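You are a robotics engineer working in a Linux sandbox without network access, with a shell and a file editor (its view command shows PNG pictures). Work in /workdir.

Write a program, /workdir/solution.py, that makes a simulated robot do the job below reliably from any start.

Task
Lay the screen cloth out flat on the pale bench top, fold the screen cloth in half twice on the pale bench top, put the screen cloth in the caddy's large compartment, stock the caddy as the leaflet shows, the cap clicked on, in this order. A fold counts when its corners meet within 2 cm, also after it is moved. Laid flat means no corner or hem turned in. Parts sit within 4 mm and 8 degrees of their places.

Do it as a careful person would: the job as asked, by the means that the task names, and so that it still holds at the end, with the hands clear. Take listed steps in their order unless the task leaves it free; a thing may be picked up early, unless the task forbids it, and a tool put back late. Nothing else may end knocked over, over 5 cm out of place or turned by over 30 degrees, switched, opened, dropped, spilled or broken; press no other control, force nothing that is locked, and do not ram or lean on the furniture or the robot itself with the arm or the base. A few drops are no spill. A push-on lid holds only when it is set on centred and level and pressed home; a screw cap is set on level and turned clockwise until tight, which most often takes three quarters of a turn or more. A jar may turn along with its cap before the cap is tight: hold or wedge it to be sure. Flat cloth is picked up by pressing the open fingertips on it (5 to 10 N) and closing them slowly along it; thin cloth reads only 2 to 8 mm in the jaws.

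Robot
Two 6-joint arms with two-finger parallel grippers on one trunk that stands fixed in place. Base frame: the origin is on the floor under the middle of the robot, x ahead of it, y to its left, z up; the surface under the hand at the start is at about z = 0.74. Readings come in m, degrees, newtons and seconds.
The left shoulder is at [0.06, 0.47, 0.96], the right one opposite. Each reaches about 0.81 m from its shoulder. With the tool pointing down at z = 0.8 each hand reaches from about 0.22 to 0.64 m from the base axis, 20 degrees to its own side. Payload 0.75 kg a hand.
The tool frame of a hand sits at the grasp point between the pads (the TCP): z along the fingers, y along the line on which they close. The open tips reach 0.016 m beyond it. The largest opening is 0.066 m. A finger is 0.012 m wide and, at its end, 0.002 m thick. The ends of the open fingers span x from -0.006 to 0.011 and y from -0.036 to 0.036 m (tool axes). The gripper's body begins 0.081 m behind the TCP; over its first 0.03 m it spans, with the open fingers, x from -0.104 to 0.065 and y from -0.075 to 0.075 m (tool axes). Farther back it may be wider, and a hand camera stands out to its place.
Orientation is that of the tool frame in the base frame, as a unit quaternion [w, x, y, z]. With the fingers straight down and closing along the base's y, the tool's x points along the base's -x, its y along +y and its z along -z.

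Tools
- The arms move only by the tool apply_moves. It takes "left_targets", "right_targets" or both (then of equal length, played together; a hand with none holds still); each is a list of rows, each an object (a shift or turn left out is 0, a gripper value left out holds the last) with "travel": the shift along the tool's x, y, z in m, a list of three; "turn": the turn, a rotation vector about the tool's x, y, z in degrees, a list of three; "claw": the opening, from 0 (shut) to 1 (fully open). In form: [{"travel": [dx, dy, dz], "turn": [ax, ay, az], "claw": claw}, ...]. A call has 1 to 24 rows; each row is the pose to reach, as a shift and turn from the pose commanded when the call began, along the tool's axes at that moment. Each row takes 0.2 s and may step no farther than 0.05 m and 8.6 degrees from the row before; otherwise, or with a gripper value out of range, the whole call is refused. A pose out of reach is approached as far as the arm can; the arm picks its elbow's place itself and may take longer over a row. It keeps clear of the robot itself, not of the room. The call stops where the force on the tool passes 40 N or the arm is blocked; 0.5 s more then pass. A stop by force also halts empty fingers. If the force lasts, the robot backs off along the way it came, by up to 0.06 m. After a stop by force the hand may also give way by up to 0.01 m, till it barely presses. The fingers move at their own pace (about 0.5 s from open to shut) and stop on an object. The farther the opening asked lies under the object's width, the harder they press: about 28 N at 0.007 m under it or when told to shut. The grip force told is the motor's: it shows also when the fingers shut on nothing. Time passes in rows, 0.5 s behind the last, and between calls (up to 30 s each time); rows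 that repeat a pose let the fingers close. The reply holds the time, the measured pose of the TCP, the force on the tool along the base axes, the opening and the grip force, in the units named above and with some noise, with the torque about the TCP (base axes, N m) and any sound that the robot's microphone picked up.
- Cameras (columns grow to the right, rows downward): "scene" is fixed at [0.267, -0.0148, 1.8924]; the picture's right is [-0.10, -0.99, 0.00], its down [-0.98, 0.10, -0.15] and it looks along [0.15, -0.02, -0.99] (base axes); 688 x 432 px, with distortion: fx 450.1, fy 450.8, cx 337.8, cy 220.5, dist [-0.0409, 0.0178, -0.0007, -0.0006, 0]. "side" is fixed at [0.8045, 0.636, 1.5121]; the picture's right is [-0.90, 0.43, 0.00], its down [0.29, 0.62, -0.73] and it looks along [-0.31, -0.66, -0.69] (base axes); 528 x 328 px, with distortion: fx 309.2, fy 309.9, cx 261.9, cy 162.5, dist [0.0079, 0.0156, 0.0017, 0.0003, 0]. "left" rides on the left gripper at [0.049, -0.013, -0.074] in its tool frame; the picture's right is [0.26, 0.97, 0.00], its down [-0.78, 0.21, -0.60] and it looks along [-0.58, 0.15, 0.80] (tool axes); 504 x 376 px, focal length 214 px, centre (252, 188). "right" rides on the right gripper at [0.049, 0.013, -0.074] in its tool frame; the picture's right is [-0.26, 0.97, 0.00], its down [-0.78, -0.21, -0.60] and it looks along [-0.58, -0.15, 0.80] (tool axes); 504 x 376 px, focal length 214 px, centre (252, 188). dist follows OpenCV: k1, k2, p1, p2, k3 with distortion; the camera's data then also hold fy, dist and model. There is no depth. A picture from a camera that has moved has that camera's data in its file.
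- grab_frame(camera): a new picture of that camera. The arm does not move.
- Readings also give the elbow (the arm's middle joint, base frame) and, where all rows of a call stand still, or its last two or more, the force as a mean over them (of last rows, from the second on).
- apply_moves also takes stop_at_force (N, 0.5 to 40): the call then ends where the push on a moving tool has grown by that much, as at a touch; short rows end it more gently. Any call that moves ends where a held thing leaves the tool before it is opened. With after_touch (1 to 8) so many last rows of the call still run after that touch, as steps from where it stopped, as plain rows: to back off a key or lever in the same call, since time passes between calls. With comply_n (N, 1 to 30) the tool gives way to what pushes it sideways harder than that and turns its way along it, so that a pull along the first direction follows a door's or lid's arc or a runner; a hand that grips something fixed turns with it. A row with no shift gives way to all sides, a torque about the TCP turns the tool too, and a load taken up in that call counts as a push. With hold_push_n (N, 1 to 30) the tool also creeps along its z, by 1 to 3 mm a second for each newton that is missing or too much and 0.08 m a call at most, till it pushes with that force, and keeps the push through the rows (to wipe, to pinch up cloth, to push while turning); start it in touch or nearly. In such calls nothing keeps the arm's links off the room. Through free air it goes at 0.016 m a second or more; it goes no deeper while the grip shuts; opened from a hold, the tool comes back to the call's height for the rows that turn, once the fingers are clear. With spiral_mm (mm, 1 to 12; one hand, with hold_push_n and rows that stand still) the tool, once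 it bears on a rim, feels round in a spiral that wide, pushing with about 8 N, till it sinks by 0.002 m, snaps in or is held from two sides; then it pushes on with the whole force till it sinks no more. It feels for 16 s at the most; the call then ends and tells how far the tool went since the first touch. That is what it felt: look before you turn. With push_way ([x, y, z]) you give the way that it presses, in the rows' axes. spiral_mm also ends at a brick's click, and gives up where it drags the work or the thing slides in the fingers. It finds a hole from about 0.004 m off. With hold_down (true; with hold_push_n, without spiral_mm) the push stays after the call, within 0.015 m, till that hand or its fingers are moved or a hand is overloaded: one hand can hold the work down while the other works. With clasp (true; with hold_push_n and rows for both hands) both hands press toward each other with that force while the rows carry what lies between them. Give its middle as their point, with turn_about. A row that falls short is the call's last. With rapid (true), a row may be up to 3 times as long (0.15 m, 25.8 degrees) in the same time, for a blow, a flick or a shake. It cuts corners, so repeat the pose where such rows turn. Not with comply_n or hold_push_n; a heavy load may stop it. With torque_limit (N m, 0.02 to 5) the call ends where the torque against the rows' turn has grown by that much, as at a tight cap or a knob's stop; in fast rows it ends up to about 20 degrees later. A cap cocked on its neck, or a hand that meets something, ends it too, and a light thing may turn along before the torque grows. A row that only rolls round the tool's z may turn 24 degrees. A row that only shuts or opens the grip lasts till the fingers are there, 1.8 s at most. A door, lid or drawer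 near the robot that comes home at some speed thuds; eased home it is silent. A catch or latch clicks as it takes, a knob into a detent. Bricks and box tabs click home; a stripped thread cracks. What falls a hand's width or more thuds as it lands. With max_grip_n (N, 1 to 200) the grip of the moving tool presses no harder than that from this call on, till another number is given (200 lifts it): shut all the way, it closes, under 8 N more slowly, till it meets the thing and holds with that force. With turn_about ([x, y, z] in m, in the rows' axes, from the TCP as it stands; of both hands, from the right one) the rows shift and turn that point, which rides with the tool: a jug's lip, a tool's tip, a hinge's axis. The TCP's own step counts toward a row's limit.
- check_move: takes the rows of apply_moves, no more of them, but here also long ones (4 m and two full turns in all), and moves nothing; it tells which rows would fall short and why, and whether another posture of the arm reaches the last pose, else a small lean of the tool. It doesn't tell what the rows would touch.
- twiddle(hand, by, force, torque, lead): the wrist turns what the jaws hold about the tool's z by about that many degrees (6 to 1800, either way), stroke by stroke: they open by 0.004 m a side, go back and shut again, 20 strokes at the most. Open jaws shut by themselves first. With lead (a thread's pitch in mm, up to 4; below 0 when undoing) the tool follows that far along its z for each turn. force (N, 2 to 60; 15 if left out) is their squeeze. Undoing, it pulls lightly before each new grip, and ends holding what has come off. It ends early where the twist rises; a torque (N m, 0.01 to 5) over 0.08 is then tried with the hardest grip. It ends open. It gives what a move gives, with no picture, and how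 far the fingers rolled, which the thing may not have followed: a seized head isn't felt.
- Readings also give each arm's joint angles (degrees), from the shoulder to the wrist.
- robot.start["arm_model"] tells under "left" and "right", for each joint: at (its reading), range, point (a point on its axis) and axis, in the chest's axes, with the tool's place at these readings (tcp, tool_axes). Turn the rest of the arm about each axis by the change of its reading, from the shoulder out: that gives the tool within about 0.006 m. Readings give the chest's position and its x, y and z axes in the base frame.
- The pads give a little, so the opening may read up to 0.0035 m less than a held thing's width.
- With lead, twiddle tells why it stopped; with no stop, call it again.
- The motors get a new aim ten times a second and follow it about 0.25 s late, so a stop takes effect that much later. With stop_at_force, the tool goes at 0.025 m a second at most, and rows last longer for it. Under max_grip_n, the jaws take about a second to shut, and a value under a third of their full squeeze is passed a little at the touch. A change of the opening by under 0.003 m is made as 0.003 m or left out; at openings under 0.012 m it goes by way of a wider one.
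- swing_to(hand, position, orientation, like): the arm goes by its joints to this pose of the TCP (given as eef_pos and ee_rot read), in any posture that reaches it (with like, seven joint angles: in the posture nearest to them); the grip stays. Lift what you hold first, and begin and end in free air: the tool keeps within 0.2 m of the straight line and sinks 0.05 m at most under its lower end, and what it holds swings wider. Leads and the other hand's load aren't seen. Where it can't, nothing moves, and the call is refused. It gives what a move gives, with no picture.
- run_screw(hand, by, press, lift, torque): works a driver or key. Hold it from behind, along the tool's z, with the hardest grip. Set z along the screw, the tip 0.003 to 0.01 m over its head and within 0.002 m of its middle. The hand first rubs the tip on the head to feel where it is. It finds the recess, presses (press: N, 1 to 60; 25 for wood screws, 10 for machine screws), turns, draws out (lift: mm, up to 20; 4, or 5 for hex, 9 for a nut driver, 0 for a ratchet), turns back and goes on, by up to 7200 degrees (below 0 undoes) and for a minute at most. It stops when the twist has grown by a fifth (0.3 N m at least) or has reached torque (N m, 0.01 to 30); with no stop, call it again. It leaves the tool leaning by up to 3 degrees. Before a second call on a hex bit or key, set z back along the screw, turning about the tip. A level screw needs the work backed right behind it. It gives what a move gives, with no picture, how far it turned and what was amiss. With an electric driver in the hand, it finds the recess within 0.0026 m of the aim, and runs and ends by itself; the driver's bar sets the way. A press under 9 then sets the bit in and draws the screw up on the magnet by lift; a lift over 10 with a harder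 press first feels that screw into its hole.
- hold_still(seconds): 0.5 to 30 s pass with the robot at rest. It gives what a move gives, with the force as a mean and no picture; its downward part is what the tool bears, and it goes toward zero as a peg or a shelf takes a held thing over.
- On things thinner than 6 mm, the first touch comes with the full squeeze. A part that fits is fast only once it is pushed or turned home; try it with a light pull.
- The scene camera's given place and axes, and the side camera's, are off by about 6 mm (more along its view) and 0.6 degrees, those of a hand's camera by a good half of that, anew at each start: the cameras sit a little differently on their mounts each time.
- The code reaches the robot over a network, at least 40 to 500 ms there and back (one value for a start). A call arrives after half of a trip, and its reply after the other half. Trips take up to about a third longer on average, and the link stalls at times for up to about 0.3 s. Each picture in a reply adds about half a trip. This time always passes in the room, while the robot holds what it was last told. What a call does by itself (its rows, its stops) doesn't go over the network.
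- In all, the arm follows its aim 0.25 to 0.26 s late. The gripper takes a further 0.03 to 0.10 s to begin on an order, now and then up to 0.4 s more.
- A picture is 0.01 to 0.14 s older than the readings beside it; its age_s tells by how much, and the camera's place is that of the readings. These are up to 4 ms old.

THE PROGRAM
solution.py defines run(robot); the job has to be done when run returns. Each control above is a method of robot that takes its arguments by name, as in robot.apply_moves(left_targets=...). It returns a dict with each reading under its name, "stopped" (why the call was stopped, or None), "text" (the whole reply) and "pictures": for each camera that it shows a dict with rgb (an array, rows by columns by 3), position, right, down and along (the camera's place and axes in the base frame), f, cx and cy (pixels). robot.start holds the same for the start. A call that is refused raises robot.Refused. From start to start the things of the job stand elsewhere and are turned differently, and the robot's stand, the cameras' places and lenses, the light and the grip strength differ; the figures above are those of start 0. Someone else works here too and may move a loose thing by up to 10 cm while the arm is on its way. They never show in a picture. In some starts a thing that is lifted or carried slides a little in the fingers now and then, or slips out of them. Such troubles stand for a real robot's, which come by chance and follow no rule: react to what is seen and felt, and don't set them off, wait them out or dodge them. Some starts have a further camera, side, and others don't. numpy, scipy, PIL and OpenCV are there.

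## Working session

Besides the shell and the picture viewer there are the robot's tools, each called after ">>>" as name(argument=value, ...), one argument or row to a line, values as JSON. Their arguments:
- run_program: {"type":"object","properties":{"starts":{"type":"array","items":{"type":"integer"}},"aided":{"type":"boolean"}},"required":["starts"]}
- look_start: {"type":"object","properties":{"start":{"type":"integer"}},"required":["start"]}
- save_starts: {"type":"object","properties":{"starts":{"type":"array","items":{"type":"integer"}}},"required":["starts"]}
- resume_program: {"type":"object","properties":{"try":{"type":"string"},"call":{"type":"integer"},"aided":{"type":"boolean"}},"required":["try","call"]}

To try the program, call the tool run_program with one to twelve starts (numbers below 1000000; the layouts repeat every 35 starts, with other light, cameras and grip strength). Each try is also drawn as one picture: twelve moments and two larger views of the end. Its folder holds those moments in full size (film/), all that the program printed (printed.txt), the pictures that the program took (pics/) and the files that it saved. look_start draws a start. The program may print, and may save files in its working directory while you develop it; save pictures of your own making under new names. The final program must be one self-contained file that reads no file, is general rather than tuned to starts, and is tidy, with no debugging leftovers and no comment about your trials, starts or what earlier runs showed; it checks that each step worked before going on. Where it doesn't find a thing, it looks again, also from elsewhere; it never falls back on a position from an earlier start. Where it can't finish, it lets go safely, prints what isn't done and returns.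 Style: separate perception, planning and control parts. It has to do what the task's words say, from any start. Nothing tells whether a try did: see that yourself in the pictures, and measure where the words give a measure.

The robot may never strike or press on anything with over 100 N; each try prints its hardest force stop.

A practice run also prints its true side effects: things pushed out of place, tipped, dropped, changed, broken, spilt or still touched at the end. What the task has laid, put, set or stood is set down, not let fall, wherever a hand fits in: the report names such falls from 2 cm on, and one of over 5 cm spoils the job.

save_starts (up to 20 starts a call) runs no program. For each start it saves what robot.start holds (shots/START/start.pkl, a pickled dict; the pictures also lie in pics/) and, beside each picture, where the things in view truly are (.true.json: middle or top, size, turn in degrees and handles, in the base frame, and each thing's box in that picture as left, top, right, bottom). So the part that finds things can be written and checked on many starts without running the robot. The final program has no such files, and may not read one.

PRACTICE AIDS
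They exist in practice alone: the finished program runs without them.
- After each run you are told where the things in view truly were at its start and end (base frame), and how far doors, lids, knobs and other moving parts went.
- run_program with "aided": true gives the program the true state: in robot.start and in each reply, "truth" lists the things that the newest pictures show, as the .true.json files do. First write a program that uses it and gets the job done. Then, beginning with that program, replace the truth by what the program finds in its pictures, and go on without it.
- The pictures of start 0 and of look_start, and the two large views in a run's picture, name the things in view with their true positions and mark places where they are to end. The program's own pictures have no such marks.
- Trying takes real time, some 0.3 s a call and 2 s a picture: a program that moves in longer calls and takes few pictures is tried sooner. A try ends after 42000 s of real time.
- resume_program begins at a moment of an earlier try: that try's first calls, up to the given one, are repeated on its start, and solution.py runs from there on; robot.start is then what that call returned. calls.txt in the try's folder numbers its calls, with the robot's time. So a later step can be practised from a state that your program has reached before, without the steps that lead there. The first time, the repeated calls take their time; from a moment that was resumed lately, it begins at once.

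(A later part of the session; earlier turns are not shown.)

```bash
cd /workdir/dev; ls ../runs/108_start146/pics | head -40 | tr '\n' ' '; ls ../runs/108_start146/pics | wc -l; f=$(ls ../runs/108_start146/pics/*left*.json | head -1); cat $f; sed -n 25,76p ../src/20_percept_base.py; grep -n "class View" -A50 ../src/10_geometry.py; cat ../src/32_plan_parts.py
```

```text
000_left.json 000_left.png 000_right.json 000_right.png 000_scene.json 000_scene.png 000_side.json 000_side.png 005_scene.json 005_scene.png 006_scene.json 006_scene.png 007_scene.json 007_scene.png 009_left.json 009_left.png 012_left.json 012_left.png 014_left.json 014_left.png 017_left.json 017_left.png 021_left.json 021_left.png 023_left.json 023_left.png 026_left.json 026_left.png 030_left.json 030_left.png 034_right.json 034_right.png 036_right.json 036_right.png 039_right.json 039_right.png 041_right.json 041_right.png 044_right.json 044_right.png 514
{"position": [0.3306, 0.3202, 1.0814], "right": [-0.2549, 0.967, 0.0092], "down": [0.784, 0.2011, 0.5871], "along": [0.5658, 0.1569, -0.8094], "f": 213.7, "cx": 252.0, "cy": 188.0, "age_s": 0.105}    """The connected parts of a mask, largest first."""
    count, labels, stats, _ = cv2.connectedComponentsWithStats(mask.astype(np.uint8))
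    order = sorted(range(1, count), key=lambda i: -stats[i, cv2.CC_STAT_AREA])
    return [labels == i for i in order if stats[i, cv2.CC_STAT_AREA] >= smallest]


def log_colours(rgb, sigma):
    """log(red / green), log(green / blue) and log(green) of each pixel."""
    logs = np.log(blur(rgb, sigma) + 4)
    return np.dstack([logs[..., 0] - logs[..., 1], logs[..., 1] - logs[..., 2], logs[..., 1]])


def wood_colour(view):
    """The log colour of the bench top: the commonest pale, warm colour where the bench has to be."""
    places = view.on_plane(np.dstack(np.indices(view.rgb.shape[:2])[::-1])[::2, ::2])
    values = log_colours(view.rgb, 1.0)[::2, ::2][(abs(places[..., :2] - [0.54, -0.12]) < [0.24, 0.54]).all(-1)]
    values = values[(values[:, 2] > np.log(90)) & (abs(values[:, 0] - 0.2) < 0.19) & (abs(values[:, 1] - 0.4) < 0.3)]
    if len(values) < 300:
        return np.array([0.18, 0.36, 5.05])
    counts, reds, blues = np.histogram2d(values[:, 0], values[:, 1], bins=[38, 30], range=[[0.01, 0.39], [0.1, 0.7]])
    i, j = np.unravel_index(blur(counts, 1.5).argmax(), counts.shape)
    near = (abs(values[:, 0] - reds[i] - 0.005) < 0.04) & (abs(values[:, 1] - blues[j] - 0.01) < 0.08)
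    return np.median(values[near], axis=0)


def tints(view):
    """Log colours relative to the bench top, which takes out the light's and the camera's cast."""
    if "tints" not in view.cache:
        view.cache["tints"] = log_colours(view.rgb, 0.8) - wood_colour(view)
    return view.cache["tints"]


def wood_mask(view):
    tint = tints(view)
    mask = ((tint[..., 0] / 0.085) ** 2 + (tint[..., 1] / 0.17) ** 2 < 1) & (tint[..., 2] > -0.5)
    return grow(shrink(grow(mask, 1), 2), 1)


def find_edges(image, pixels, normals, reach):
    """Where the image rises most along each normal, within reach pixels, and by how much a pixel."""
    steps = np.arange(-reach - 0.5, reach + 0.6, 0.5)
    slope = np.gradient(sample(image, pixels[:, None] + steps[:, None] * normals[:, None]), 0.5, axis=1)
    best = slope[:, 1:-1].argmax(1) + 1
    before, peak, after = (slope[np.arange(len(pixels)), best + k] for k in (-1, 0, 1))
    offset = steps[best] + 0.25 * np.clip((before - after) / (before - 2 * peak + after - 1e-9), -2, 2)
    return pixels + offset[:, None] * normals, np.where((peak >= before) & (peak >= after), peak, 0.0)


def normals_of(pixels, ahead):
    """Unit normals on the right-hand side of the steps from pixels to ahead, as the picture shows them."""
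    along = unit(ahead - pixels)
    return np.stack([-along[..., 1], along[..., 0]], -1)
199:class View:
200-    """A picture with its camera's lens and pose."""
201-
202-    def __init__(self, picture):
203-        self.rgb = np.asarray(picture["rgb"])
204-        u, _, vt = np.linalg.svd(np.array([picture["right"], picture["down"], picture["along"]], float).T)
205-        self.pose = Pose(np.array(picture["position"], float), u @ vt)
206-        self.focal = np.array([picture["f"], picture.get("fy", picture["f"])], float)
207-        self.centre = np.array([picture["cx"], picture["cy"]], float) - 0.5
208-        self.distortion = np.array(picture.get("dist", np.zeros(5)), float)
209-        self.hidden = np.zeros(self.rgb.shape[:2], bool)
210-        self.joints = None
211-        self.cache = {}
212-
213-    def without(self, mask):
214-        """The same picture with more of its pixels hidden."""
215-        view = copy.copy(self)
216-        view.hidden = self.hidden | mask
217-        view.cache = {key: self.cache[key] for key in ("tints", "distances") if key in self.cache}
218-        return view
219-
220-    def unmasked(self):
221-        view = self.without(False)
222-        view.hidden = np.zeros_like(self.hidden)
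223-        return view
224-
225-    def distort(self, xy):
226-        if not self.distortion.any():
227-            return xy
228-        k1, k2, p1, p2, k3 = self.distortion
229-        x, y = xy[..., 0], xy[..., 1]
230-        r2 = x * x + y * y
231-        k = 1 + r2 * (k1 + r2 * (k2 + r2 * k3))
232-        return np.stack([x * k + 2 * p1 * x * y + p2 * (r2 + 2 * x * x),
233-                         y * k + p1 * (r2 + 2 * y * y) + 2 * p2 * x * y], -1)
234-
235-    def project(self, points, pose=None):
236-        """Pixels of points; what lies behind the camera lands far outside the picture."""
237-        local = (pose or self.pose).local(points)
238-        xy = local[..., :2] / np.maximum(local[..., 2:], 1e-3)
239-        pixels = self.distort(np.clip(xy, -1.8, 1.8)) * self.focal + self.centre
240-        return np.where(local[..., 2:] > 0.01, pixels, -1e3)
241-
242-    def rays(self, pixels):
243-        seen = (np.asarray(pixels, float) - self.centre) / self.focal
244-        xy = seen
245-        for _ in range(6):
246-            xy = xy + seen - self.distort(xy)
247-        return np.concatenate([xy, np.ones_like(xy[..., :1])], -1) @ self.pose.axes.T
248-
249-    def on_plane(self, pixels, z=BENCH_Z):


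# ======================================================================================
# Planning: taking a part from one place to another
# ======================================================================================

PADS = np.array([TIP[0], 0.0, 0.0])          # midway between the pads, in tool axes
CARRY_Z = BENCH_Z + 0.044                    # a foot at this height passes over the tray and the caddy
OVER_CADDY_Z = BENCH_Z + 0.053


def wide_opening(part):
    return min(part.grip_width + 0.022, FULL_OPENING)


def narrow_opening(part):
    return min(max(part.grip_width + 0.012, 0.03), FULL_OPENING)


def grasp_pose(sighting, yaw, lean):
    """The hand on a part. The lean is that against the part's axis; on a lying part the yaw is 0 or 180."""
    frame = np.eye(3) if sighting.standing else rot_z(heading(sighting.axis)) @ rot_y(sighting.tilt)
    axes = frame @ hand_axes(yaw, lean)
    pose = Pose(sighting.at(sighting.part.grip_height) - axes @ PADS, axes)
    floor = (sighting.balls() @ [0, 0, 1, -1]).min()
    too_low = floor + 0.002 - (pose.tip[2] - 0.005 * abs(axes[2, 0]))
    return pose.shifted(axes[:, 2] * max(too_low, 0) / axes[2, 2])


def drawn_back(pose, z=SAFE_Z - 0.012):
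    """The pose from which the hand comes in along its fingers, with its tips above all that stands near."""
    shift = pose.axes[:, 2] * max(z - pose.tip[2], 0.04) / min(pose.axes[2, 2], -0.5)
    return pose.shifted(np.minimum(shift, [0.02, 1, 1]))


def backed_off(poses, side):
    """The same for one of two hands, farther from the other one if they would come too close."""
    away = unit((2 * poses[side].place - poses["left"].place - poses["right"].place) * [1, 1, 0])
    options = [drawn_back(poses[side]).shifted(way * away) for way in np.arange(0, 0.09, 0.02)]
    return max(options, key=lambda pose: min(arms_apart({**poses, side: pose}), 0.018))


def grasp_cost(errors, pose, opening, solids, cloth):
    """What speaks against a grasp and the way to it; None if it cannot be made."""
    way = [Pose(place, pose.axes) for place in np.linspace(pose.place, drawn_back(pose).place, 5)]
    spare = min(reach_left(errors, step) for step in (way[0], way[-1], pose.shifted(UP * 0.05)))
    if spare < 2:
        return None
    balls = np.vstack([hand_balls(step, opening) for step in way])
    room = clearance(balls, solids)
    if room < 0.002 or (pose.point(HAND_BALLS[:, :3])[:, 2] - HAND_BALLS[:, 3]).min() < BENCH_Z + 0.006:
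        return None
    fingers = pose.point(TIP + np.outer([-1, 1], [0, opening / 2, 0]))
    on_cloth = max(cloth.depth(fingers).max() + 0.012, 0) if cloth else 0
    twist = wrap(heading(-pose.axes[:, 0]) - heading(pose.place - SHOULDER[errors.side]))
    return (max(0.02 - room, 0) / 0.01) ** 2 + (max(12 - spare, 0) / 10) ** 2 + on_cloth / 0.01 + (twist / 120) ** 2


def grasps(errors, sighting, lean, opening, solids, cloth=None):
    """The costs and the yaws of the grasps with a given lean, best first."""
    yaws = range(0, 360, 15) if sighting.standing else [0 if lean > 0 else 180]
    costs = [(grasp_cost(errors, grasp_pose(sighting, yaw, lean), opening, solids, cloth), yaw) for yaw in yaws]
    return sorted(option for option in costs if option[0] is not None)


def can_turn(errors, start, goal):
    """Whether the wrist can follow from one pose to the other with a part that is kept level."""
    return all(reach_left(errors, pose) > 1.5 for pose in level_path(errors.side, start, goal, [])[::2])


@dataclass
class Transfer:
    """How one hand takes a part and where it brings it."""
    side: str
    lean: float
    take_yaw: float
    goal: Sighting
    put_yaw: float
    cost: float


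def plan_transfer(errors, bench, sighting, goals, failed=()):
    """The best way to take a part to the first of the goals that can be reached; None if none can."""
    part, solids = sighting.part, bench.solids(without=[sighting.part])
    to_stand = bool(goals) and goals[0].standing
    leans = part.leans if sighting.standing else (52, 58, -48, -54) if to_stand else (90, -90, 70, -70, 110, -110, 52, -52, 128)
    takes = []
    for lean in leans:
        tries = sum((plan.side, plan.lean) == (errors.side, lean) for plan in failed)
        for cost, yaw in grasps(errors, sighting, lean, wide_opening(part), solids, bench.cloth)[:6]:
            hand = grasp_pose(sighting, yaw, lean)
            lifted = raising_path(errors, hand, sighting, solids) if to_stand and not sighting.standing else [hand.shifted(UP * 0.044)]
            takes += [(lean, yaw, cost + 2 * tries, lifted[-1])] if lifted else []
    for goal in goals if takes else ():
        on_bottle = goal.foot[2] > CARRY_Z
        around_goal = bench.solids(without=[part, BOTTLE]) if on_bottle else solids
        puts = {lean: grasps(errors, goal, lean, narrow_opening(part), around_goal) for lean in {take[0] for take in takes}}
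        plans = [(Transfer(errors.side, lean, yaw, goal, put_yaw, cost + put_cost + (lean / (11 if on_bottle else 40)) ** 2), hand)
                 for lean, yaw, cost, hand in takes for put_cost, put_yaw in puts[lean]]
        for plan, hand in sorted(plans, key=lambda item: item[0].cost)[:80]:
            if can_turn(errors, hand, grasp_pose(goal, plan.put_yaw, plan.lean).shifted(UP * 0.044)):
                return plan
    return None


def raising_path(errors, hand, held, solids):
    """A way to lift a lying part and stand it upright in the air; None if there is none."""
    raised = hand.shifted(UP * 0.045)
    upright = Sighting(held.part, at_height(raised.point(PADS), CARRY_Z), UP)
    goals = [pose_to_put(hand, held, upright, yaw) for yaw in range(0, 360, 20)]
    for goal in sorted(goals, key=lambda goal: length(turn_vector(hand.axes.T @ goal.axes))):
        path = straight(raised, goal, 0.08) if reach_left(errors, goal) > 6 else []
        if path and all(reach_left(errors, pose) > 1 and clearance(loaded_balls(hand, held, pose), solids) > 0.003
                        for pose in path[::-2]):
            return straight(hand, raised, 0.08) + path
    return None


def loaded_balls(hand, held, pose):
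    """A hand and the part that it holds, when the hand has gone to another pose."""
    return np.vstack([hand_balls(pose, held.part.grip_width), held.carried(hand, pose).balls()])


def pose_to_put(hand, held, goal, yaw):
    """The hand's pose that brings the part it holds upright to a goal, with the fingers closing across the yaw."""
    across = unit(np.cross(hand.axes[:, 1], held.axis))
    now = np.array([across, np.cross(held.axis, across), held.axis]).T
    axes = rot_z(yaw) @ now.T @ hand.axes
    return Pose(goal.foot - axes @ hand.local(held.foot), axes)


def level_path(side, start, goal, vias, speed=0.16):
    """Poses that turn only about the upright while the hand goes by way of some places."""
    swivel = lambda pose: wrap(heading(pose.axes[:, 1]) - 90 - heading(pose.place - SHOULDER[side]))
    turn = swivel(goal) - swivel(start) + heading(goal.place - SHOULDER[side]) - heading(start.place - SHOULDER[side])
    places = np.array([start.place, *vias, goal.place])
    way = np.r_[0, np.cumsum(length(np.diff(places, axis=0)) + 1e-6)]
    rest = turn_vector((rot_z(turn) @ start.axes).T @ goal.axes)
    count = int(max(way[-1] / (speed * ROW_TIME), abs(turn) / 7) * 1.6) + 2
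    return [Pose(np.array([np.interp(t * way[-1], way, column) for column in places.T]),
                 rot_z(t * turn) @ start.axes @ turn_matrix(t * rest)) for t in eased(count)]


def carry_path(errors, hand, held, goal, solids):
    """A way for a hand with a part: low, round what stands in the way, else over it. None if there is none."""
    solids = [solid for solid in solids if solid.top > CARRY_Z]
    room = lambda pose: clearance(loaded_balls(hand, held, pose), solids)
    ends = [(end.place, min(room(end) - 0.001, 0.002)) for end in (hand, goal)]

    def fits(path, margin):
        return all(reach_left(errors, pose) > 0.5 and
                   room(pose) > min(margin, *(least + 0.4 * length(pose.place - place) for place, least in ends))
                   for pose in path[len(path) // 2::2] + path[:len(path) // 2:2])

    z = max(hand.place[2], goal.place[2])
    detour = lambda via: length(via - hand.place) + length(via - goal.place)
    vias = sorted((np.array([x, y, z]) for x in np.arange(0.28, 0.67, 0.048) for y in np.arange(-0.62, 0.5, 0.06)), key=detour)
    over = hand.place[2] + SAFE_Z - 0.02 - held.foot[2]
    routes = [[]] + [[via] for via in vias[:70]] + [[at_height(hand.place, over), at_height(goal.place, over)]]
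    for margin, route in itertools.product((0.018, 0.006), routes):
        path = level_path(errors.side, hand, goal, route)
        if fits(path, margin):
            return path
    return None


def free_spots(bench, part, keep_out, cost):
    """Places on the bench where a part could stand with room for a hand round it, cheapest first."""
    spots = np.array([bench.place(back, right) for back in np.arange(0.06, 0.42, 0.02) for right in np.arange(0.07, 1.11, 0.02)])
    solids = bench.solids(without=[part])
    room = np.min([solid.beside(spots) - (0.025 if solid.top < CARRY_Z else 0.045) for solid in solids], 0)
    free = room > part.grip_width / 2
    for solid in keep_out:
        free &= solid.beside(spots) > 0
    if bench.cloth:
        free &= bench.cloth.depth(spots) < -0.015 - bench.berth
    spots = spots[free][np.argsort(cost(spots[free]) - 2 * np.minimum(room[free], 0.05))]
    chosen = []
    for spot in spots:
        if len(chosen) < 8 and all(length(spot - other) > 0.035 for other in chosen):
            chosen.append(spot)
    return [resting(part, spot, BENCH_Z) for spot in chosen]


def plan_shift(errors, bench, sighting, keep_out, cost):
    """How to stand a part on the cheapest free spot; else how to lay it where it can be stood up. None if neither works."""
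    part, failed = sighting.part, bench.failed[sighting.part]
    too_far = lambda side, spots, slack: 20 * np.maximum(abs(length(spots - SHOULDER[side][:2]) - 0.44) - slack, 0)
    for side in SIDES:
        goals = free_spots(bench, part, keep_out, lambda spots: cost(spots) + too_far(side, spots, 0.17))
        plan = plan_transfer(errors[side], bench, sighting, goals, failed)
        if plan:
            return plan
    for side in () if sighting.standing else SIDES:
        spots = free_spots(bench, part, [], lambda spots: length(spots - sighting.middle[:2]) + too_far(side, spots, 0.06))
        for spot, bearing in itertools.product(spots, range(0, 360, 45)):
            goal = resting(part, spot.foot, BENCH_Z, bearing)
            plan = plan_transfer(errors[side], bench, sighting, [goal], failed)
            if plan and plan_transfer(errors[side], bench, goal, [spot]):
                return plan
    return None


def peeping_pose(rig_arm, bench, hand, held, view, pose, solids):
    """A pose close to the given one from which the camera sees the rim of the held part's socket past the part."""
    mount, best = rig_arm.camera_on_hand(), None
    for shift in sorted(itertools.product((0, 0.02, -0.02), (0, -0.025, 0.025, -0.045, 0.045)), key=length):
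        there = pose.shifted(at_height(shift, 0))
        load, balls = held.carried(hand, there), loaded_balls(hand, held, there)
        if reach_left(rig_arm, there) > 1.5 and clearance(balls, [solid for solid in solids if solid.top > CARRY_Z]) > 0.006:
            seen = view.without(False)
            seen.pose = Pose(there.point(mount.place), there.axes @ mount.axes)
            share = rim_in_view(bench.without_seated(hide(seen, load, margin=5)), bench.caddy, held.part).mean()
            if best is None or share > best[0] + 0.1:
                best = share, there
    return best[1] if best else pose
```

```bash
cd /workdir/dev; cat > a70.py <<'E'
# hand views of the cap: standing vs lying fits
from a23 import *
import json,os
from PIL import Image
def handview(d,n):
    f=[g for g in glob.glob('%s/pics/%03d_*.json'%(d,n)) if 'left' in g[-12:] or 'right' in g[-12:]]
    if not f: return None
    f=f[0]; side=f.split('_')[-1][:-5]; p=json.load(open(f)); V=View({**p,'rgb':np.array(Image.open(f[:-4]+'png').convert('RGB')).astype(np.float32)})
    e=ArmErrors(side); e.values=pickle.load(open(d+'/ready.pkl','rb'))['arms'][side]['e']
    axes=V.pose.axes@CAMERA_AXES[side].T; V.joints=inverse(side,Pose(V.pose.place-axes@CAMERA_PLACE[side],axes)); V.pose=e.camera_pose(V.joints); V.hidden=finger_mask(V,e.camera_on_hand(),0.066); return V
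if __name__=='__main__':
  I=[]
  for d in sorted(glob.glob('/workdir/runs/10[348]_start*')):
    k=0
    for l in open(d+'/log.txt'):
        m=re.match(r'\[(\d+) t\d+\] hand sees pump cap (\[.*?\]) tilt (\d+).*TRUE\((\[.*?\]) foot \S+ tilt (\d+)',l)
        if not m or k>=(4 if int(m[5])>45 else 1): continue
        V=handview(d,int(m[1])); k+=1
        if V is None: continue
        c=np.array(eval(m[2]))[:2]/1000
        s=fit_resting(V,resting(CAP,c,BENCH_Z),BENCH_Z); L=max((fit_resting(V,resting(CAP,c,BENCH_Z,b),BENCH_Z) for b in (0,45,90,135)),key=lambda f:agreement(V,f.pieces())[0]*f.score)
        print(d[14:],m[1],'true tilt',m[5],*['| %.0f %.2f cr1 %.2f cr2 %.2f'%(agreement(V,f.pieces())[0]*f.score,f.score,crispness(V,f,1),crispness(V,f,2)) for f in (s,L)])
        p=V.project(s.middle).astype(int); im=cv2.resize(cv2.getRectSubPix(V.rgb.astype(np.uint8),(70,70),tuple(map(float,p))),None,fx=3,fy=3,interpolation=cv2.INTER_CUBIC); cv2.putText(im,d[14:]+' '+m[5],(2,12),0,.45,(255,0,0)); I.append(im)
  I+=[0*I[0]]*(-len(I)%8); Image.fromarray(np.vstack([np.hstack(I[k:k+8]) for k in range(0,len(I),8)])).save('/workdir/view/a.png')
E
rm -f ../view/a.png; python3 a70.py
```

```text
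104_start109 72 true tilt 0 | 0 0.00 cr1 0.00 cr2 0.00 | 0 0.00 cr1 0.00 cr2 0.00
104_start112 69 true tilt 0 | 0 0.00 cr1 0.00 cr2 0.00 | 0 0.00 cr1 0.00 cr2 0.00
104_start122 846 true tilt 0 | 0 0.00 cr1 0.00 cr2 0.00 | 0 0.00 cr1 0.00 cr2 0.00
104_start124 72 true tilt 0 | 0 0.00 cr1 0.00 cr2 0.00 | 0 0.00 cr1 0.00 cr2 0.00
108_start109 71 true tilt 0 | 0 0.00 cr1 0.00 cr2 0.00 | 0 0.00 cr1 0.00 cr2 0.00
108_start147 72 true tilt 0 | 0 0.00 cr1 0.00 cr2 0.00 | 0 0.00 cr1 0.00 cr2 0.00
```

View /workdir/view/a.png

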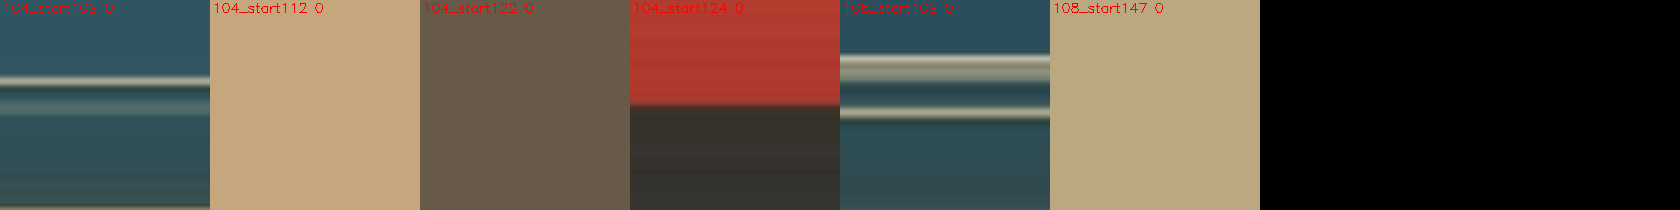

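```bash
cd /workdir/runs/108_start146; ls pics/*.png | sed 's/pics.//;s/.png//' | head -60 | tr '\n' ' '; echo; grep grab_frame calls.txt | head -56 | cut -d' ' -f1 | tr '\n' ' '
```

```text
000_left 000_right 000_scene 000_side 005_scene 006_scene 007_scene 009_left 012_left 014_left 017_left 021_left 023_left 026_left 030_left 034_right 036_right 039_right 041_right 044_right 046_right 049_right 053_right 057_scene 058_scene 061_left 063_left 066_left 068_left 072_right 074_right 077_right 079_right 082_scene 083_scene 085_left 093_left 096_left 098_left 107_left 110_scene 111_scene 128_scene 129_scene 133_left 138_scene 139_scene 142_left 147_scene 148_scene 165_scene 166_scene 168_left 174_left 177_left 179_left 187_left 190_scene 191_scene 194_left 
4 5 6 8 10 12 14 17 19 21 24 27 29 31 33 35 37 39 42 45 46 48 50 52 54 57 59 61 63 65 66 68 75 77 79 87 89 90 104 105 108 112 113 116 120 121 136 137 139 145 147 149 157 159 160 163 
```

```bash
cd /workdir/dev; python3 - <<'E'
from ed import sub
sub('dev/a70.py',("""    f=[g for g in glob.glob('%s/pics/%03d_*.json'%(d,n)) if 'left' in g[-12:] or 'right' in g[-12:]]
""","""    N=[int(l.split()[0]) for l in open(d+'/calls.txt') if 'grab_frame' in l]; F=sorted((g for g in glob.glob(d+'/pics/*.json') if '/000_' not in g),key=lambda g:int(os.path.basename(g).split('_')[0]))
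    f=[g for g in F[N.index(n):][:1] if 'scene' not in g]
"""))
E
rm -f ../view/a.png; python3 a70.py; grep -h "TRUE(.*tilt [6-9][0-9]" ../runs/{09,10}*/log.txt | grep "take" | awk '{print $4,$5}' | sort | uniq -c; grep -l "take.*TRUE(.*tilt [6-9][0-9]" ../runs/*/log.txt
```

```text
103_start100 48 true tilt 0 | 187 0.47 cr1 0.65 cr2 0.77 | 218 0.53 cr1 0.64 cr2 0.74
103_start101 73 true tilt 0 | 459 0.75 cr1 0.72 cr2 0.80 | 213 0.48 cr1 0.44 cr2 0.58
103_start104 57 true tilt 0 | 104 0.55 cr1 0.80 cr2 0.85 | 102 0.56 cr1 0.78 cr2 0.83
103_start70 48 true tilt 0 | 708 0.90 cr1 0.74 cr2 0.83 | 334 0.57 cr1 0.52 cr2 0.68
103_start71 48 true tilt 0 | 657 0.79 cr1 0.75 cr2 0.81 | 574 0.74 cr1 0.66 cr2 0.77
103_start72 48 true tilt 0 | 949 0.98 cr1 0.74 cr2 0.80 | 918 0.96 cr1 0.68 cr2 0.76
103_start75 48 true tilt 0 | 385 0.69 cr1 0.73 cr2 0.83 | 189 0.44 cr1 0.48 cr2 0.64
103_start80 48 true tilt 0 | 490 0.77 cr1 0.74 cr2 0.82 | 228 0.49 cr1 0.43 cr2 0.58
103_start84 48 true tilt 0 | 704 0.91 cr1 0.75 cr2 0.84 | 291 0.53 cr1 0.42 cr2 0.59
103_start88 54 true tilt 0 | 79 0.55 cr1 0.79 cr2 0.84 | 95 0.63 cr1 0.78 cr2 0.84
103_start93 597 true tilt 0 | 672 0.82 cr1 0.76 cr2 0.82 | 517 0.70 cr1 0.64 cr2 0.75
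103_start98 48 true tilt 0 | 618 0.81 cr1 0.76 cr2 0.83 | 352 0.58 cr1 0.50 cr2 0.67
104_start108 48 true tilt 0 | 503 0.79 cr1 0.74 cr2 0.83 | 235 0.50 cr1 0.41 cr2 0.57
104_start109 72 true tilt 0 | 661 0.88 cr1 0.73 cr2 0.82 | 269 0.51 cr1 0.39 cr2 0.54
104_start112 69 true tilt 0 | 498 0.79 cr1 0.69 cr2 0.79 | 220 0.48 cr1 0.41 cr2 0.57
104_start122 846 true tilt 0 | 615 0.79 cr1 0.65 cr2 0.77 | 358 0.57 cr1 0.44 cr2 0.61
104_start124 72 true tilt 0 | 177 0.42 cr1 0.54 cr2 0.66 | 200 0.46 cr1 0.49 cr2 0.65
104_start127 633 true tilt 0 | 621 0.83 cr1 0.74 cr2 0.82 | 350 0.58 cr1 0.50 cr2 0.69
104_start130 659 true tilt 0 | 568 0.77 cr1 0.76 cr2 0.83 | 321 0.55 cr1 0.48 cr2 0.66
104_start132 75 true tilt 0 | 437 0.72 cr1 0.72 cr2 0.80 | 183 0.43 cr1 0.45 cr2 0.58
104_start138 1246 true tilt 0 | 384 0.65 cr1 0.69 cr2 0.79 | 209 0.48 cr1 0.39 cr2 0.58
104_start75 48 true tilt 0 | 395 0.70 cr1 0.72 cr2 0.83 | 197 0.45 cr1 0.49 cr2 0.64
108_start109 71 true tilt 0 | 632 0.86 cr1 0.72 cr2 0.81 | 272 0.51 cr1 0.41 cr2 0.56
108_start140 48 true tilt 0 | 529 0.83 cr1 0.74 cr2 0.84 | 245 0.52 cr1 0.47 cr2 0.64
108_start141 48 true tilt 0 | 391 0.65 cr1 0.72 cr2 0.81 | 365 0.65 cr1 0.69 cr2 0.79
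108_start142 48 true tilt 0 | 841 0.94 cr1 0.74 cr2 0.81 | 815 0.93 cr1 0.69 cr2 0.77
108_start143 48 true tilt 0 | 543 0.82 cr1 0.75 cr2 0.83 | 247 0.51 cr1 0.42 cr2 0.57
108_start146 108 true tilt 90 | 707 0.92 cr1 0.69 cr2 0.77 | 636 0.84 cr1 0.74 cr2 0.81
108_start146 116 true tilt 90 | 705 0.90 cr1 0.67 cr2 0.77 | 611 0.79 cr1 0.73 cr2 0.81
108_start146 163 true tilt 90 | 693 0.91 cr1 0.69 cr2 0.77 | 614 0.82 cr1 0.74 cr2 0.81
108_start146 171 true tilt 90 | 678 0.89 cr1 0.66 cr2 0.76 | 584 0.77 cr1 0.72 cr2 0.80
108_start147 72 true tilt 0 | 490 0.79 cr1 0.71 cr2 0.80 | 219 0.49 cr1 0.41 cr2 0.56
108_start148 68 true tilt 0 | 791 0.99 cr1 0.73 cr2 0.80 | 560 0.75 cr1 0.46 cr2 0.62
108_start149 59 true tilt 0 | 582 0.85 cr1 0.74 cr2 0.83 | 264 0.53 cr1 0.48 cr2 0.64
108_start150 48 true tilt 0 | 268 0.59 cr1 0.69 cr2 0.79 | 123 0.38 cr1 0.41 cr2 0.56
108_start75 48 true tilt 0 | 398 0.70 cr1 0.72 cr2 0.82 | 195 0.45 cr1 0.49 cr2 0.64
     50 pump cap
      1 swab tube
../runs/032_start2/log.txt
../runs/032_start27/log.txt
../runs/033_start27/log.txt
../runs/036_start26/log.txt
../runs/036_start27/log.txt
../runs/051_start27/log.txt
../runs/066_start27/log.txt
../runs/084_start51/log.txt
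../runs/084_start56/log.txt
../runs/084_start64/log.txt
../runs/104_start132/log.txt
../runs/108_start146/log.txt
```

View /workdir/view/a.png

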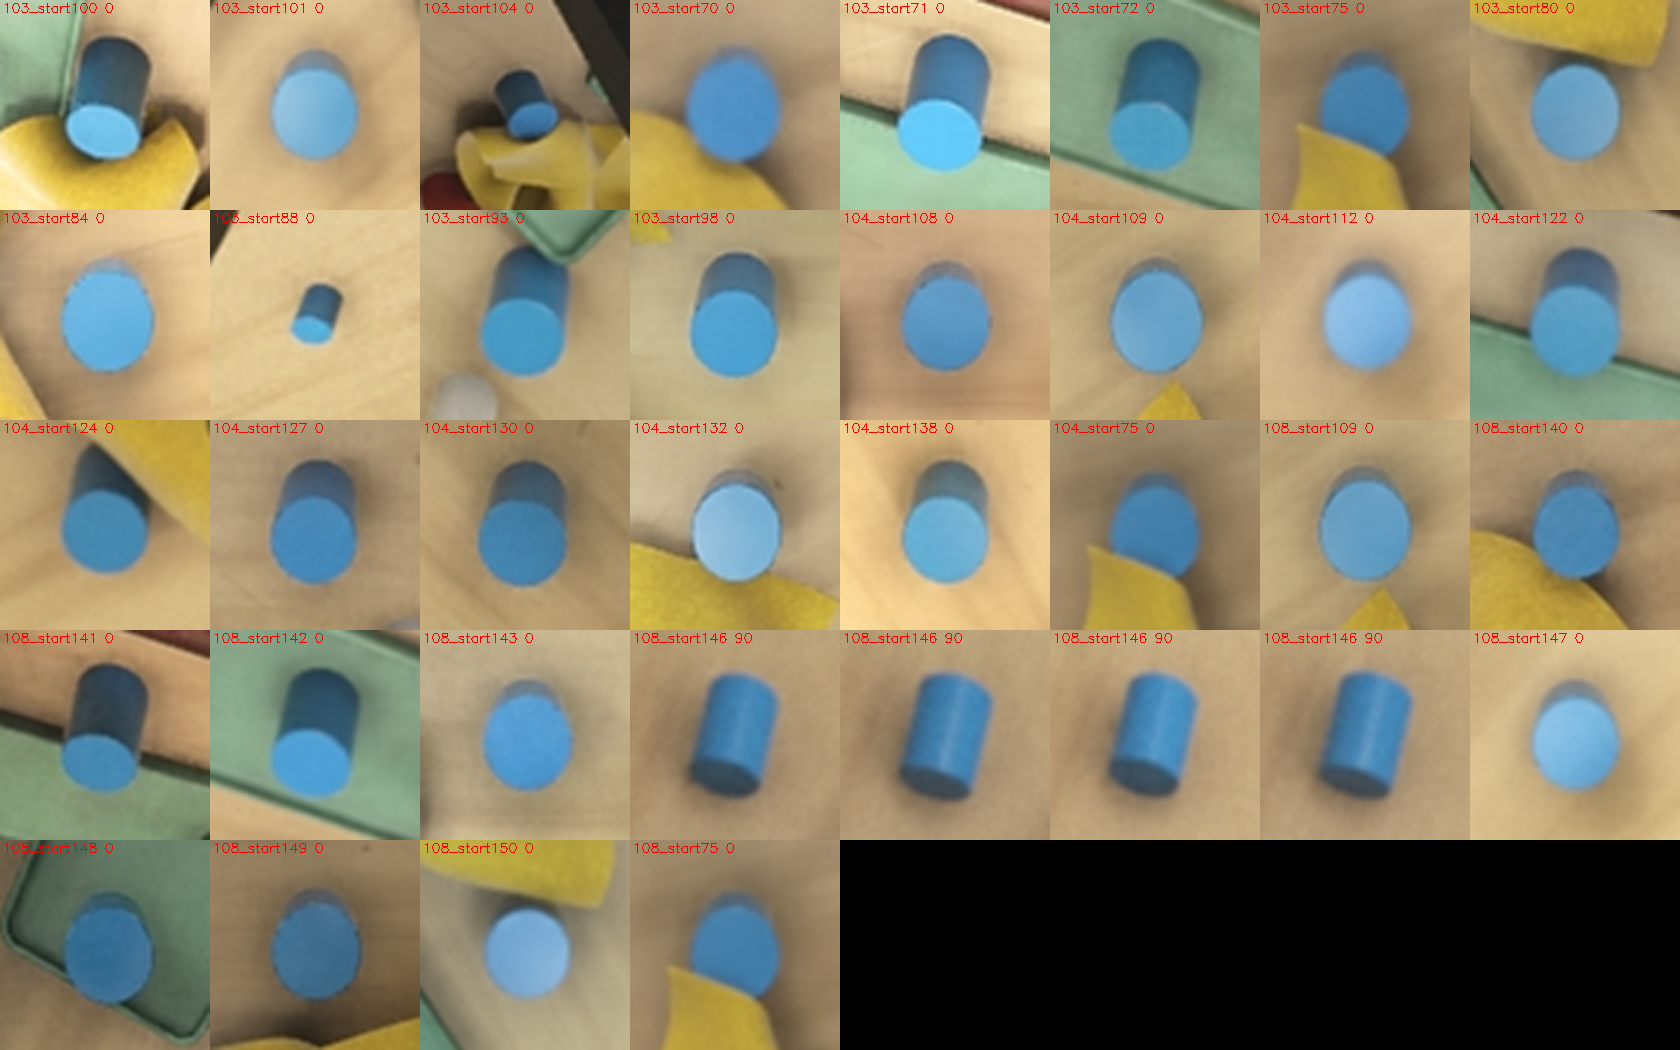

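```bash
cd /workdir/dev; for d in 084_start51 084_start56 084_start64 066_start27 051_start27; do echo == $d; grep "cap" ../runs/$d/log.txt | cut -c1-170 | head -7; done; cat > a71.py <<'E'
from a70 import *
I=[]
for d in ['084_start51','084_start56','084_start64','066_start27','051_start27','036_start26','036_start27','033_start27','032_start2']:
    d='/workdir/runs/'+d; k=0
    for l in open(d+'/log.txt'):
        m=re.match(r'\[(\d+) t\d+\] hand sees pump cap (\[.*?\]) tilt (\d+).*TRUE\((\[.*?\]) foot \S+ tilt (\d+)',l)
        if not m or int(m[5])<45 or k>=5: continue
        try: V=handview(d,int(m[1]))
        except Exception as e: print(d,e); break
        k+=1
        if V is None: continue
        c=np.array(eval(m[4]))[:2]/1000
        p=V.project(at_height(c,0.753)).astype(int); im=cv2.resize(cv2.getRectSubPix(V.rgb.astype(np.uint8),(70,70),tuple(map(float,p))),None,fx=3,fy=3,interpolation=cv2.INTER_CUBIC); cv2.putText(im,d[14:]+' '+m[3]+'/'+m[5],(2,12),0,.45,(255,0,0)); I.append(im)
I+=[0*I[0]]*(-len(I)%8); Image.fromarray(np.vstack([np.hstack(I[k:k+8]) for k in range(0,len(I),8)])).save('/workdir/view/a.png')
E
rm -f ../view/a.png; python3 a71.py; python3 -c "
import pickle,glob
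d=pickle.load(open(glob.glob('/workdir/runs/108_start146/c*_f3.pkl')[0],'rb'));print(d['truth']['pump cap'])
d=pickle.load(open(glob.glob('/workdir/runs/108_start146/c*_f0.pkl')[0],'rb'));print(d['truth'].get('pump cap'))"
```

```text
== 084_start51
[116 t221] hand sees pump cap [512.2, -50.3, 740.0] tilt 0 col 0.70 crisp 0.84 TRUE([509.0, -47.0] foot 740.0 tilt 0)
[116 t221] take pump cap left 45 285 270 seen ([512.2, -50.3, 740.0], 0, 0.7) TRUE([509.0, -47.0] foot 740.0 tilt 0)
[133 t248] hand sees pump cap [611.0, 300.9, 740.0] tilt 0 col 0.57 crisp 0.83 TRUE([609.0, 306.0] foot 740.0 tilt 0)
== 084_start56
[68 t138] hand sees pump cap [534.1, -19.2, 740.0] tilt 0 col 0.70 crisp 0.82 TRUE([535.0, -17.0] foot 740.0 tilt 0)
[68 t138] take pump cap left 38 315 315 seen ([534.1, -19.2, 740.0], 0, 0.7) TRUE([535.0, -17.0] foot 740.0 tilt 0)
[87 t167] hand sees pump cap [535.1, 464.1, 740.0] tilt 0 col 0.67 crisp 0.82 TRUE([537.0, 465.0] foot 740.0 tilt 0)
[166 t303] hand sees pump cap [533.0, 460.7, 740.0] tilt 0 col 0.39 crisp 0.65 TRUE([537.0, 465.0] foot 740.0 tilt 0)
[166 t303] take pump cap left 12 225 315 seen ([533.0, 460.7, 740.0], 0, 0.39) TRUE([537.0, 465.0] foot 740.0 tilt 0)
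[184 t331] hand sees pump cap [394.0, 463.8, 740.0] tilt 0 col 0.59 crisp 0.79 TRUE([395.0, 465.0] foot 740.0 tilt 0)
== 084_start64
[643 t1337] hand sees pump cap [269.8, 187.8, 740.0] tilt 0 col 0.88 crisp 0.81 TRUE([269.0, 190.0] foot 740.0 tilt 0)
[643 t1337] take pump cap left 12 0 300 seen ([269.8, 187.8, 740.0], 0, 0.88) TRUE([269.0, 190.0] foot 740.0 tilt 0)
[661 t1361] hand sees pump cap [363.7, -59.0, 740.0] tilt 0 col 0.78 crisp 0.81 TRUE([366.0, -57.0] foot 740.0 tilt 0)
[666 t1371] hand sees pump cap [364.0, -57.3, 740.0] tilt 0 col 0.81 crisp 0.80 TRUE([366.0, -57.0] foot 740.0 tilt 0)
[666 t1371] take pump cap right 0 60 0 seen ([364.0, -57.3, 740.0], 0, 0.81) TRUE([366.0, -57.0] foot 740.0 tilt 0)
[686 t1398] in_seat pump cap [-0.1, 0.1, 3.3] tilt 0.4 score 0.77 TRUE([603.0, -409.0] foot 837.0 tilt 0)
[698 t1414] STOCKED pump cap
== 066_start27
[75 t149] hand sees pump cap [394.3, 311.8, 740.0] tilt 0 col 0.81 crisp 0.82 TRUE([393.0, 311.0] foot 740.0 tilt 0)
[75 t149] take pump cap left 0 315 345 seen ([394.3, 311.8, 740.0], 0, 0.81) TRUE([393.0, 311.0] foot 740.0 tilt 0)
[94 t173] hand sees pump cap [388.4, 378.1, 740.0] tilt 0 col 0.81 crisp 0.83 TRUE([388.0, 377.0] foot 740.0 tilt 0)
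[424 t807] hand sees pump cap [388.3, 375.6, 740.0] tilt 0 col 0.46 crisp 0.75 TRUE([388.0, 377.0] foot 740.0 tilt 0)
[424 t807] take pump cap left 22 270 300 seen ([388.3, 375.6, 740.0], 0, 0.46) TRUE([388.0, 377.0] foot 740.0 tilt 0)
[440 t831] hand sees pump cap [388.4, -44.1, 740.0] tilt 0 col 0.73 crisp 0.82 TRUE([385.0, -45.0] foot 740.0 tilt 0)
[445 t841] hand sees pump cap [388.4, -42.4, 740.0] tilt 0 col 0.82 crisp 0.80 TRUE([385.0, -45.0] foot 740.0 tilt 0)
== 051_start27
[74 t151] hand sees pump cap [394.3, 311.4, 740.0] tilt 0 col 0.81 crisp 0.82 TRUE([393.0, 311.0] foot 740.0 tilt 0)
[74 t151] take pump cap left 0 315 345 seen ([394.3, 311.4, 740.0], 0, 0.81) TRUE([393.0, 311.0] foot 740.0 tilt 0)
[93 t175] hand sees pump cap [368.4, 378.7, 740.0] tilt 0 col 0.78 crisp 0.83 TRUE([369.0, 378.0] foot 740.0 tilt 0)
[1804 t3820] END ['lay the cloth out flat', 'fold it in half', 'fold it in half again', 'put it in the caddy', 'put the screen cleaner in its place', 'put the pump cap in
{'name': 'pump cap', 'centre': [0.616, 0.174, 0.754], 'size': [0.027, 0.027, 0.031], 'yaw': 8.0, 'tilt': 90, 'foot_top_z': [0.737, 0.77], 'n': 208}
{'name': 'pump cap', 'centre': [0.505, 0.133, 0.755], 'size': [0.027, 0.027, 0.031], 'yaw': 168.0, 'tilt': 0, 'foot_top_z': [0.74, 0.771], 'n': 36}Traceback (most recent call last):
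  File "/workdir/dev/a71.py", line 14, in <module>
    I+=[0*I[0]]*(-len(I)%8); Image.fromarray(np.vstack([np.hstack(I[k:k+8]) for k in range(0,len(I),8)])).save('/workdir/view/a.png')
          ~^^^
IndexError: list index out of range
```

View /workdir/view/a.png

```text
The path /workdir/view/a.png does not exist. Please provide a valid path.
```

```bash
cd /workdir/dev; python3 - <<'E'
from ed import sub
sub('src/23_things_view.py',('''    return max([fit for fit in fits if fit.score > 0.1 and (not from_close_by or crispness(view, fit, 2) > 0.38)],
               key=merit, default=None)
''','''    fits = sorted((fit for fit in fits if fit.score > 0.1 and (not from_close_by or crispness(view, fit, 2) > 0.38)), key=merit)
    rivals = [fit for fit in fits if length(fit.middle - fits[-1].middle) < 0.012]      # a lying cap has a standing one's outline
    return max(rivals, key=lambda fit: merit(fit) * (crispness(view, fit, 1) ** 8 if from_close_by else 1), default=None)
'''))
sub('src/62_part_jobs.py',("{part: len(plans) + 2 for","{part: min(len(plans) + 2, 12) for"))
E
grep -h "LAYERS\|STEP\|ALL ST" ../runs/108_start142/log.txt | tail -8 | cut -c1-170; for r in 103 104; do for d in ../runs/${r}_start*; do grep -B1 "STEP put it\|STEP make its corners meet True" $d/log.txt | grep -v "^--" | cut -c1-150 | sed "s|^|${d:8} |"; done; done
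```

```text
[775 t1999] LAYERS u [136 144 147 140] v [66 60 60 54] z [1 4 6 7] max 14 top 0.761 share 1.00 [149.0, 151.8]
[775 t1999] STEP fold it in half again True [149.0, 151.8] lee -2.5
[787 t2030] LAYERS u [138 147 148 141] v [68 62 61 55] z [1 4 6 7] max 14 top 0.761 share 1.00 [149.3, 152.8]
[794 t2046] LAYERS u [138 147 148 141] v [68 62 61 55] z [1 4 6 7] max 14 top 0.761 share 1.00 [149.3, 152.7]
[794 t2046] STEP make its corners meet True [149.3, 152.7] lee -4.0
[805 t2076] LAYERS u [141 147 149 143] v [68 65 62 48] z [ 5 10 11 14] max 22 top 0.769 share 0.99 [149.1, 149.6]
[805 t2076] STEP put it in the caddy True [149.1, 149.6] lee -3.0
    stock_caddy(rig,bench); log('ALL STOCKED'); look_at_cloth(rig,bench); layers(bench,ORDER[0])
103_start100 [350 t784] LAYERS u [141 148 150 146] v [77 72 67 69] z [ 2  9  8 11] max 14 top 0.755 share 1.02 [149.8, 154.1]
103_start100 [350 t784] STEP make its corners meet True [149.8, 154.1]
103_start100 [361 t811] LAYERS u [147 149 149 142] v [77 75 72 76] z [ 7 12 12 16] max 10 top 0.76 share 1.00 [149.7, 150.1]
103_start100 [361 t811] STEP put it in the caddy True [149.7, 150.1]
103_start101 [779 t1738] LAYERS u [142 154 155 143] v [74 69 65 65] z [ 6  2 11 11] max 17 top 0.756 share 1.02 [150.1, 153.3]
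103_start101 [779 t1738] STEP make its corners meet True [150.1, 153.3]
103_start101 [790 t1764] LAYERS u [147 150 151 142] v [77 75 71 73] z [ 9  9 18 16] max 12 top 0.761 share 1.00 [148.4, 150.4]
103_start101 [790 t1764] STEP put it in the caddy True [148.4, 150.4]
103_start71 [407 t940] LAYERS u [140 150 152 143] v [61 56 52 59] z [1 1 3 3] max 15 top 0.756 share 1.00 [149.0, 153.1]
103_start71 [407 t940] STEP make its corners meet True [149.0, 153.1]
103_start71 [418 t968] LAYERS u [145 149 148 140] v [63 61 56 62] z [5 6 9 8] max 11 top 0.759 share 1.00 [149.6, 150.2]
103_start71 [418 t968] STEP put it in the caddy True [149.6, 150.2]
103_start71 [998 t2422] LAYERS u [137 141 149 147] v [74 65 58 62] z [ 1  9 12 12] max 23 top 0.756 share 1.03 [151.9, 154.1]
103_start71 [998 t2422] STEP make its corners meet True [151.9, 154.1]
103_start71 [1009 t2450] LAYERS u [141 140 146 144] v [68 62 56 60] z [ 5 13 18 18] max 18 top 0.759 share 1.01 [149.5, 152.7]
103_start71 [1009 t2450] STEP put it in the caddy True [149.5, 152.7]
103_start72 [310 t720] LAYERS u [139 150 152 147] v [66 61 57 62] z [ 1  5  6 11] max 16 top 0.757 share 1.03 [150.1, 155.0]
103_start72 [310 t720] STEP make its corners meet True [150.1, 155.0]
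103_start72 [321 t748] LAYERS u [146 149 150 146] v [65 61 59 63] z [ 5  9  9 14] max 9 top 0.759 share 1.01 [149.2, 151.9]
103_start72 [321 t748] STEP put it in the caddy True [149.2, 151.9]
103_start93 [532 t1186] LAYERS u [139 153 154 145] v [79 74 71 76] z [1 4 8 8] max 18 top 0.755 share 1.04 [151.7, 155.4]
103_start93 [532 t1186] STEP make its corners meet True [151.7, 155.4]
103_start93 [543 t1211] LAYERS u [146 151 151 140] v [76 75 74 78] z [ 5 10 14 12] max 12 top 0.759 share 1.02 [151.0, 153.0]
103_start93 [543 t1211] STEP put it in the caddy True [151.0, 153.0]
103_start98 [479 t1081] LAYERS u [142 159 155 150] v [73 65 62 73] z [ 1  1  6 12] max 19 top 0.766 share 1.02 [150.4, 154.7]
103_start98 [479 t1081] STEP make its corners meet True [150.4, 154.7]
103_start98 [490 t1107] LAYERS u [152 158 155 153] v [76 73 68 72] z [ 5  7 11 16] max 12 top 0.762 share 1.01 [148.3, 153.6]
103_start98 [490 t1107] STEP put it in the caddy True [148.3, 153.6]
104_start108 [287 t710] LAYERS u [138 140 156 143] v [74 73 63 68] z [3 4 3 7] max 21 top 0.756 share 1.04 [154.2, 157.0]
104_start108 [287 t710] STEP make its corners meet True [154.2, 157.0]
104_start108 [298 t739] LAYERS u [147 149 157 147] v [74 73 64 66] z [ 6  7  7 11] max 14 top 0.76 share 1.03 [153.1, 154.1]
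104_start108 [298 t739] STEP put it in the caddy True [153.1, 154.1]
104_start112 [466 t1009] LAYERS u [143 151 153 146] v [66 61 62 65] z [5 4 5 8] max 10 top 0.754 share 1.01 [148.3, 153.4]
104_start112 [466 t1009] STEP make its corners meet True [148.3, 153.4]
104_start112 [477 t1035] LAYERS u [146 152 153 147] v [67 64 64 64] z [ 9  9 10 12] max 8 top 0.758 share 1.00 [149.1, 150.6]
104_start112 [477 t1035] STEP put it in the caddy True [149.1, 150.6]
104_start122 [779 t1751] LAYERS u [143 148 150 146] v [71 63 65 63] z [ 5  8  9 11] max 10 top 0.758 share 1.03 [150.8, 154.8]
104_start122 [779 t1751] STEP make its corners meet True [150.8, 154.8]
104_start122 [790 t1778] LAYERS u [149 152 152 148] v [69 63 62 57] z [ 8 13 14 16] max 15 top 0.765 share 1.02 [152.3, 152.4]
104_start122 [790 t1778] STEP put it in the caddy True [152.3, 152.4]
104_start124 [809 t1801] LAYERS u [136 155 148 141] v [60 49 55 59] z [ 1  4  8 11] max 22 top 0.765 share 1.05 [154.3, 157.8]
104_start124 [809 t1801] STEP make its corners meet True [154.3, 157.8]
104_start124 [820 t1827] LAYERS u [149 157 150 144] v [61 56 61 66] z [ 5 12 14 15] max 17 top 0.763 share 1.04 [154.4, 154.7]
104_start124 [820 t1827] STEP put it in the caddy True [154.4, 154.7]
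104_start125 [421 t928] LAYERS u [144 151 151 148] v [74 66 68 72] z [ 2  8  9 12] max 12 top 0.754 share 1.03 [149.0, 154.5]
104_start125 [421 t928] STEP make its corners meet True [149.0, 154.5]
104_start125 [432 t954] LAYERS u [147 152 152 150] v [72 65 66 68] z [ 5 12 14 16] max 12 top 0.757 share 1.02 [149.7, 153.7]
104_start125 [432 t954] STEP put it in the caddy True [149.7, 153.7]
104_start127 [568 t1262] LAYERS u [149 154 152 152] v [70 65 67 66] z [ 2  2  5 12] max 12 top 0.759 share 1.04 [152.5, 154.0]
104_start127 [568 t1262] STEP make its corners meet True [152.5, 154.0]
104_start127 [579 t1288] LAYERS u [152 153 149 147] v [74 71 73 73] z [ 5  7  8 16] max 12 top 0.763 share 1.01 [150.5, 152.7]
104_start127 [579 t1288] STEP put it in the caddy True [150.5, 152.7]
104_start130 [591 t1239] LAYERS u [139 153 153 149] v [82 67 72 77] z [1 1 2 7] max 20 top 0.761 share 1.04 [150.9, 154.4]
104_start130 [591 t1239] STEP make its corners meet True [150.9, 154.4]
104_start130 [602 t1264] LAYERS u [149 153 154 150] v [79 74 78 80] z [ 5  6  9 15] max 12 top 0.759 share 1.01 [148.5, 153.2]
104_start130 [602 t1264] STEP put it in the caddy True [148.5, 153.2]
104_start132 [1053 t2517] LAYERS u [140 146 148 143] v [67 64 66 65] z [ 1  4  9 11] max 11 top 0.756 share 1.02 [149.9, 152.9]
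104_start132 [1053 t2517] STEP make its corners meet True [149.9, 152.9]
104_start132 [1064 t2545] LAYERS u [145 149 150 145] v [66 65 66 64] z [ 5 10 15 18] max 13 top 0.76 share 1.02 [149.9, 152.1]
104_start132 [1064 t2545] STEP put it in the caddy True [149.9, 152.1]
104_start138 [394 t833] LAYERS u [137 148 150 139] v [77 72 70 68] z [ 3  1  7 11] max 16 top 0.759 share 1.03 [152.1, 153.3]
104_start138 [394 t833] STEP make its corners meet True [152.1, 153.3]
104_start138 [405 t858] LAYERS u [147 151 152 145] v [75 71 69 69] z [ 5  6 10 17] max 14 top 0.764 share 1.03 [149.1, 154.0]
104_start138 [405 t858] STEP put it in the caddy True [149.1, 154.0]
104_start138 [1182 t2567] LAYERS u [142 146 151 140] v [72 70 69 67] z [ 2  1 10 12] max 13 top 0.757 share 1.02 [149.0, 154.1]
104_start138 [1182 t2567] STEP make its corners meet True [149.0, 154.1]
104_start138 [1193 t2592] LAYERS u [147 150 153 148] v [71 68 67 61] z [ 5  5 13 16] max 15 top 0.763 share 1.01 [148.7, 152.7]
104_start138 [1193 t2592] STEP put it in the caddy True [148.7, 152.7]
```

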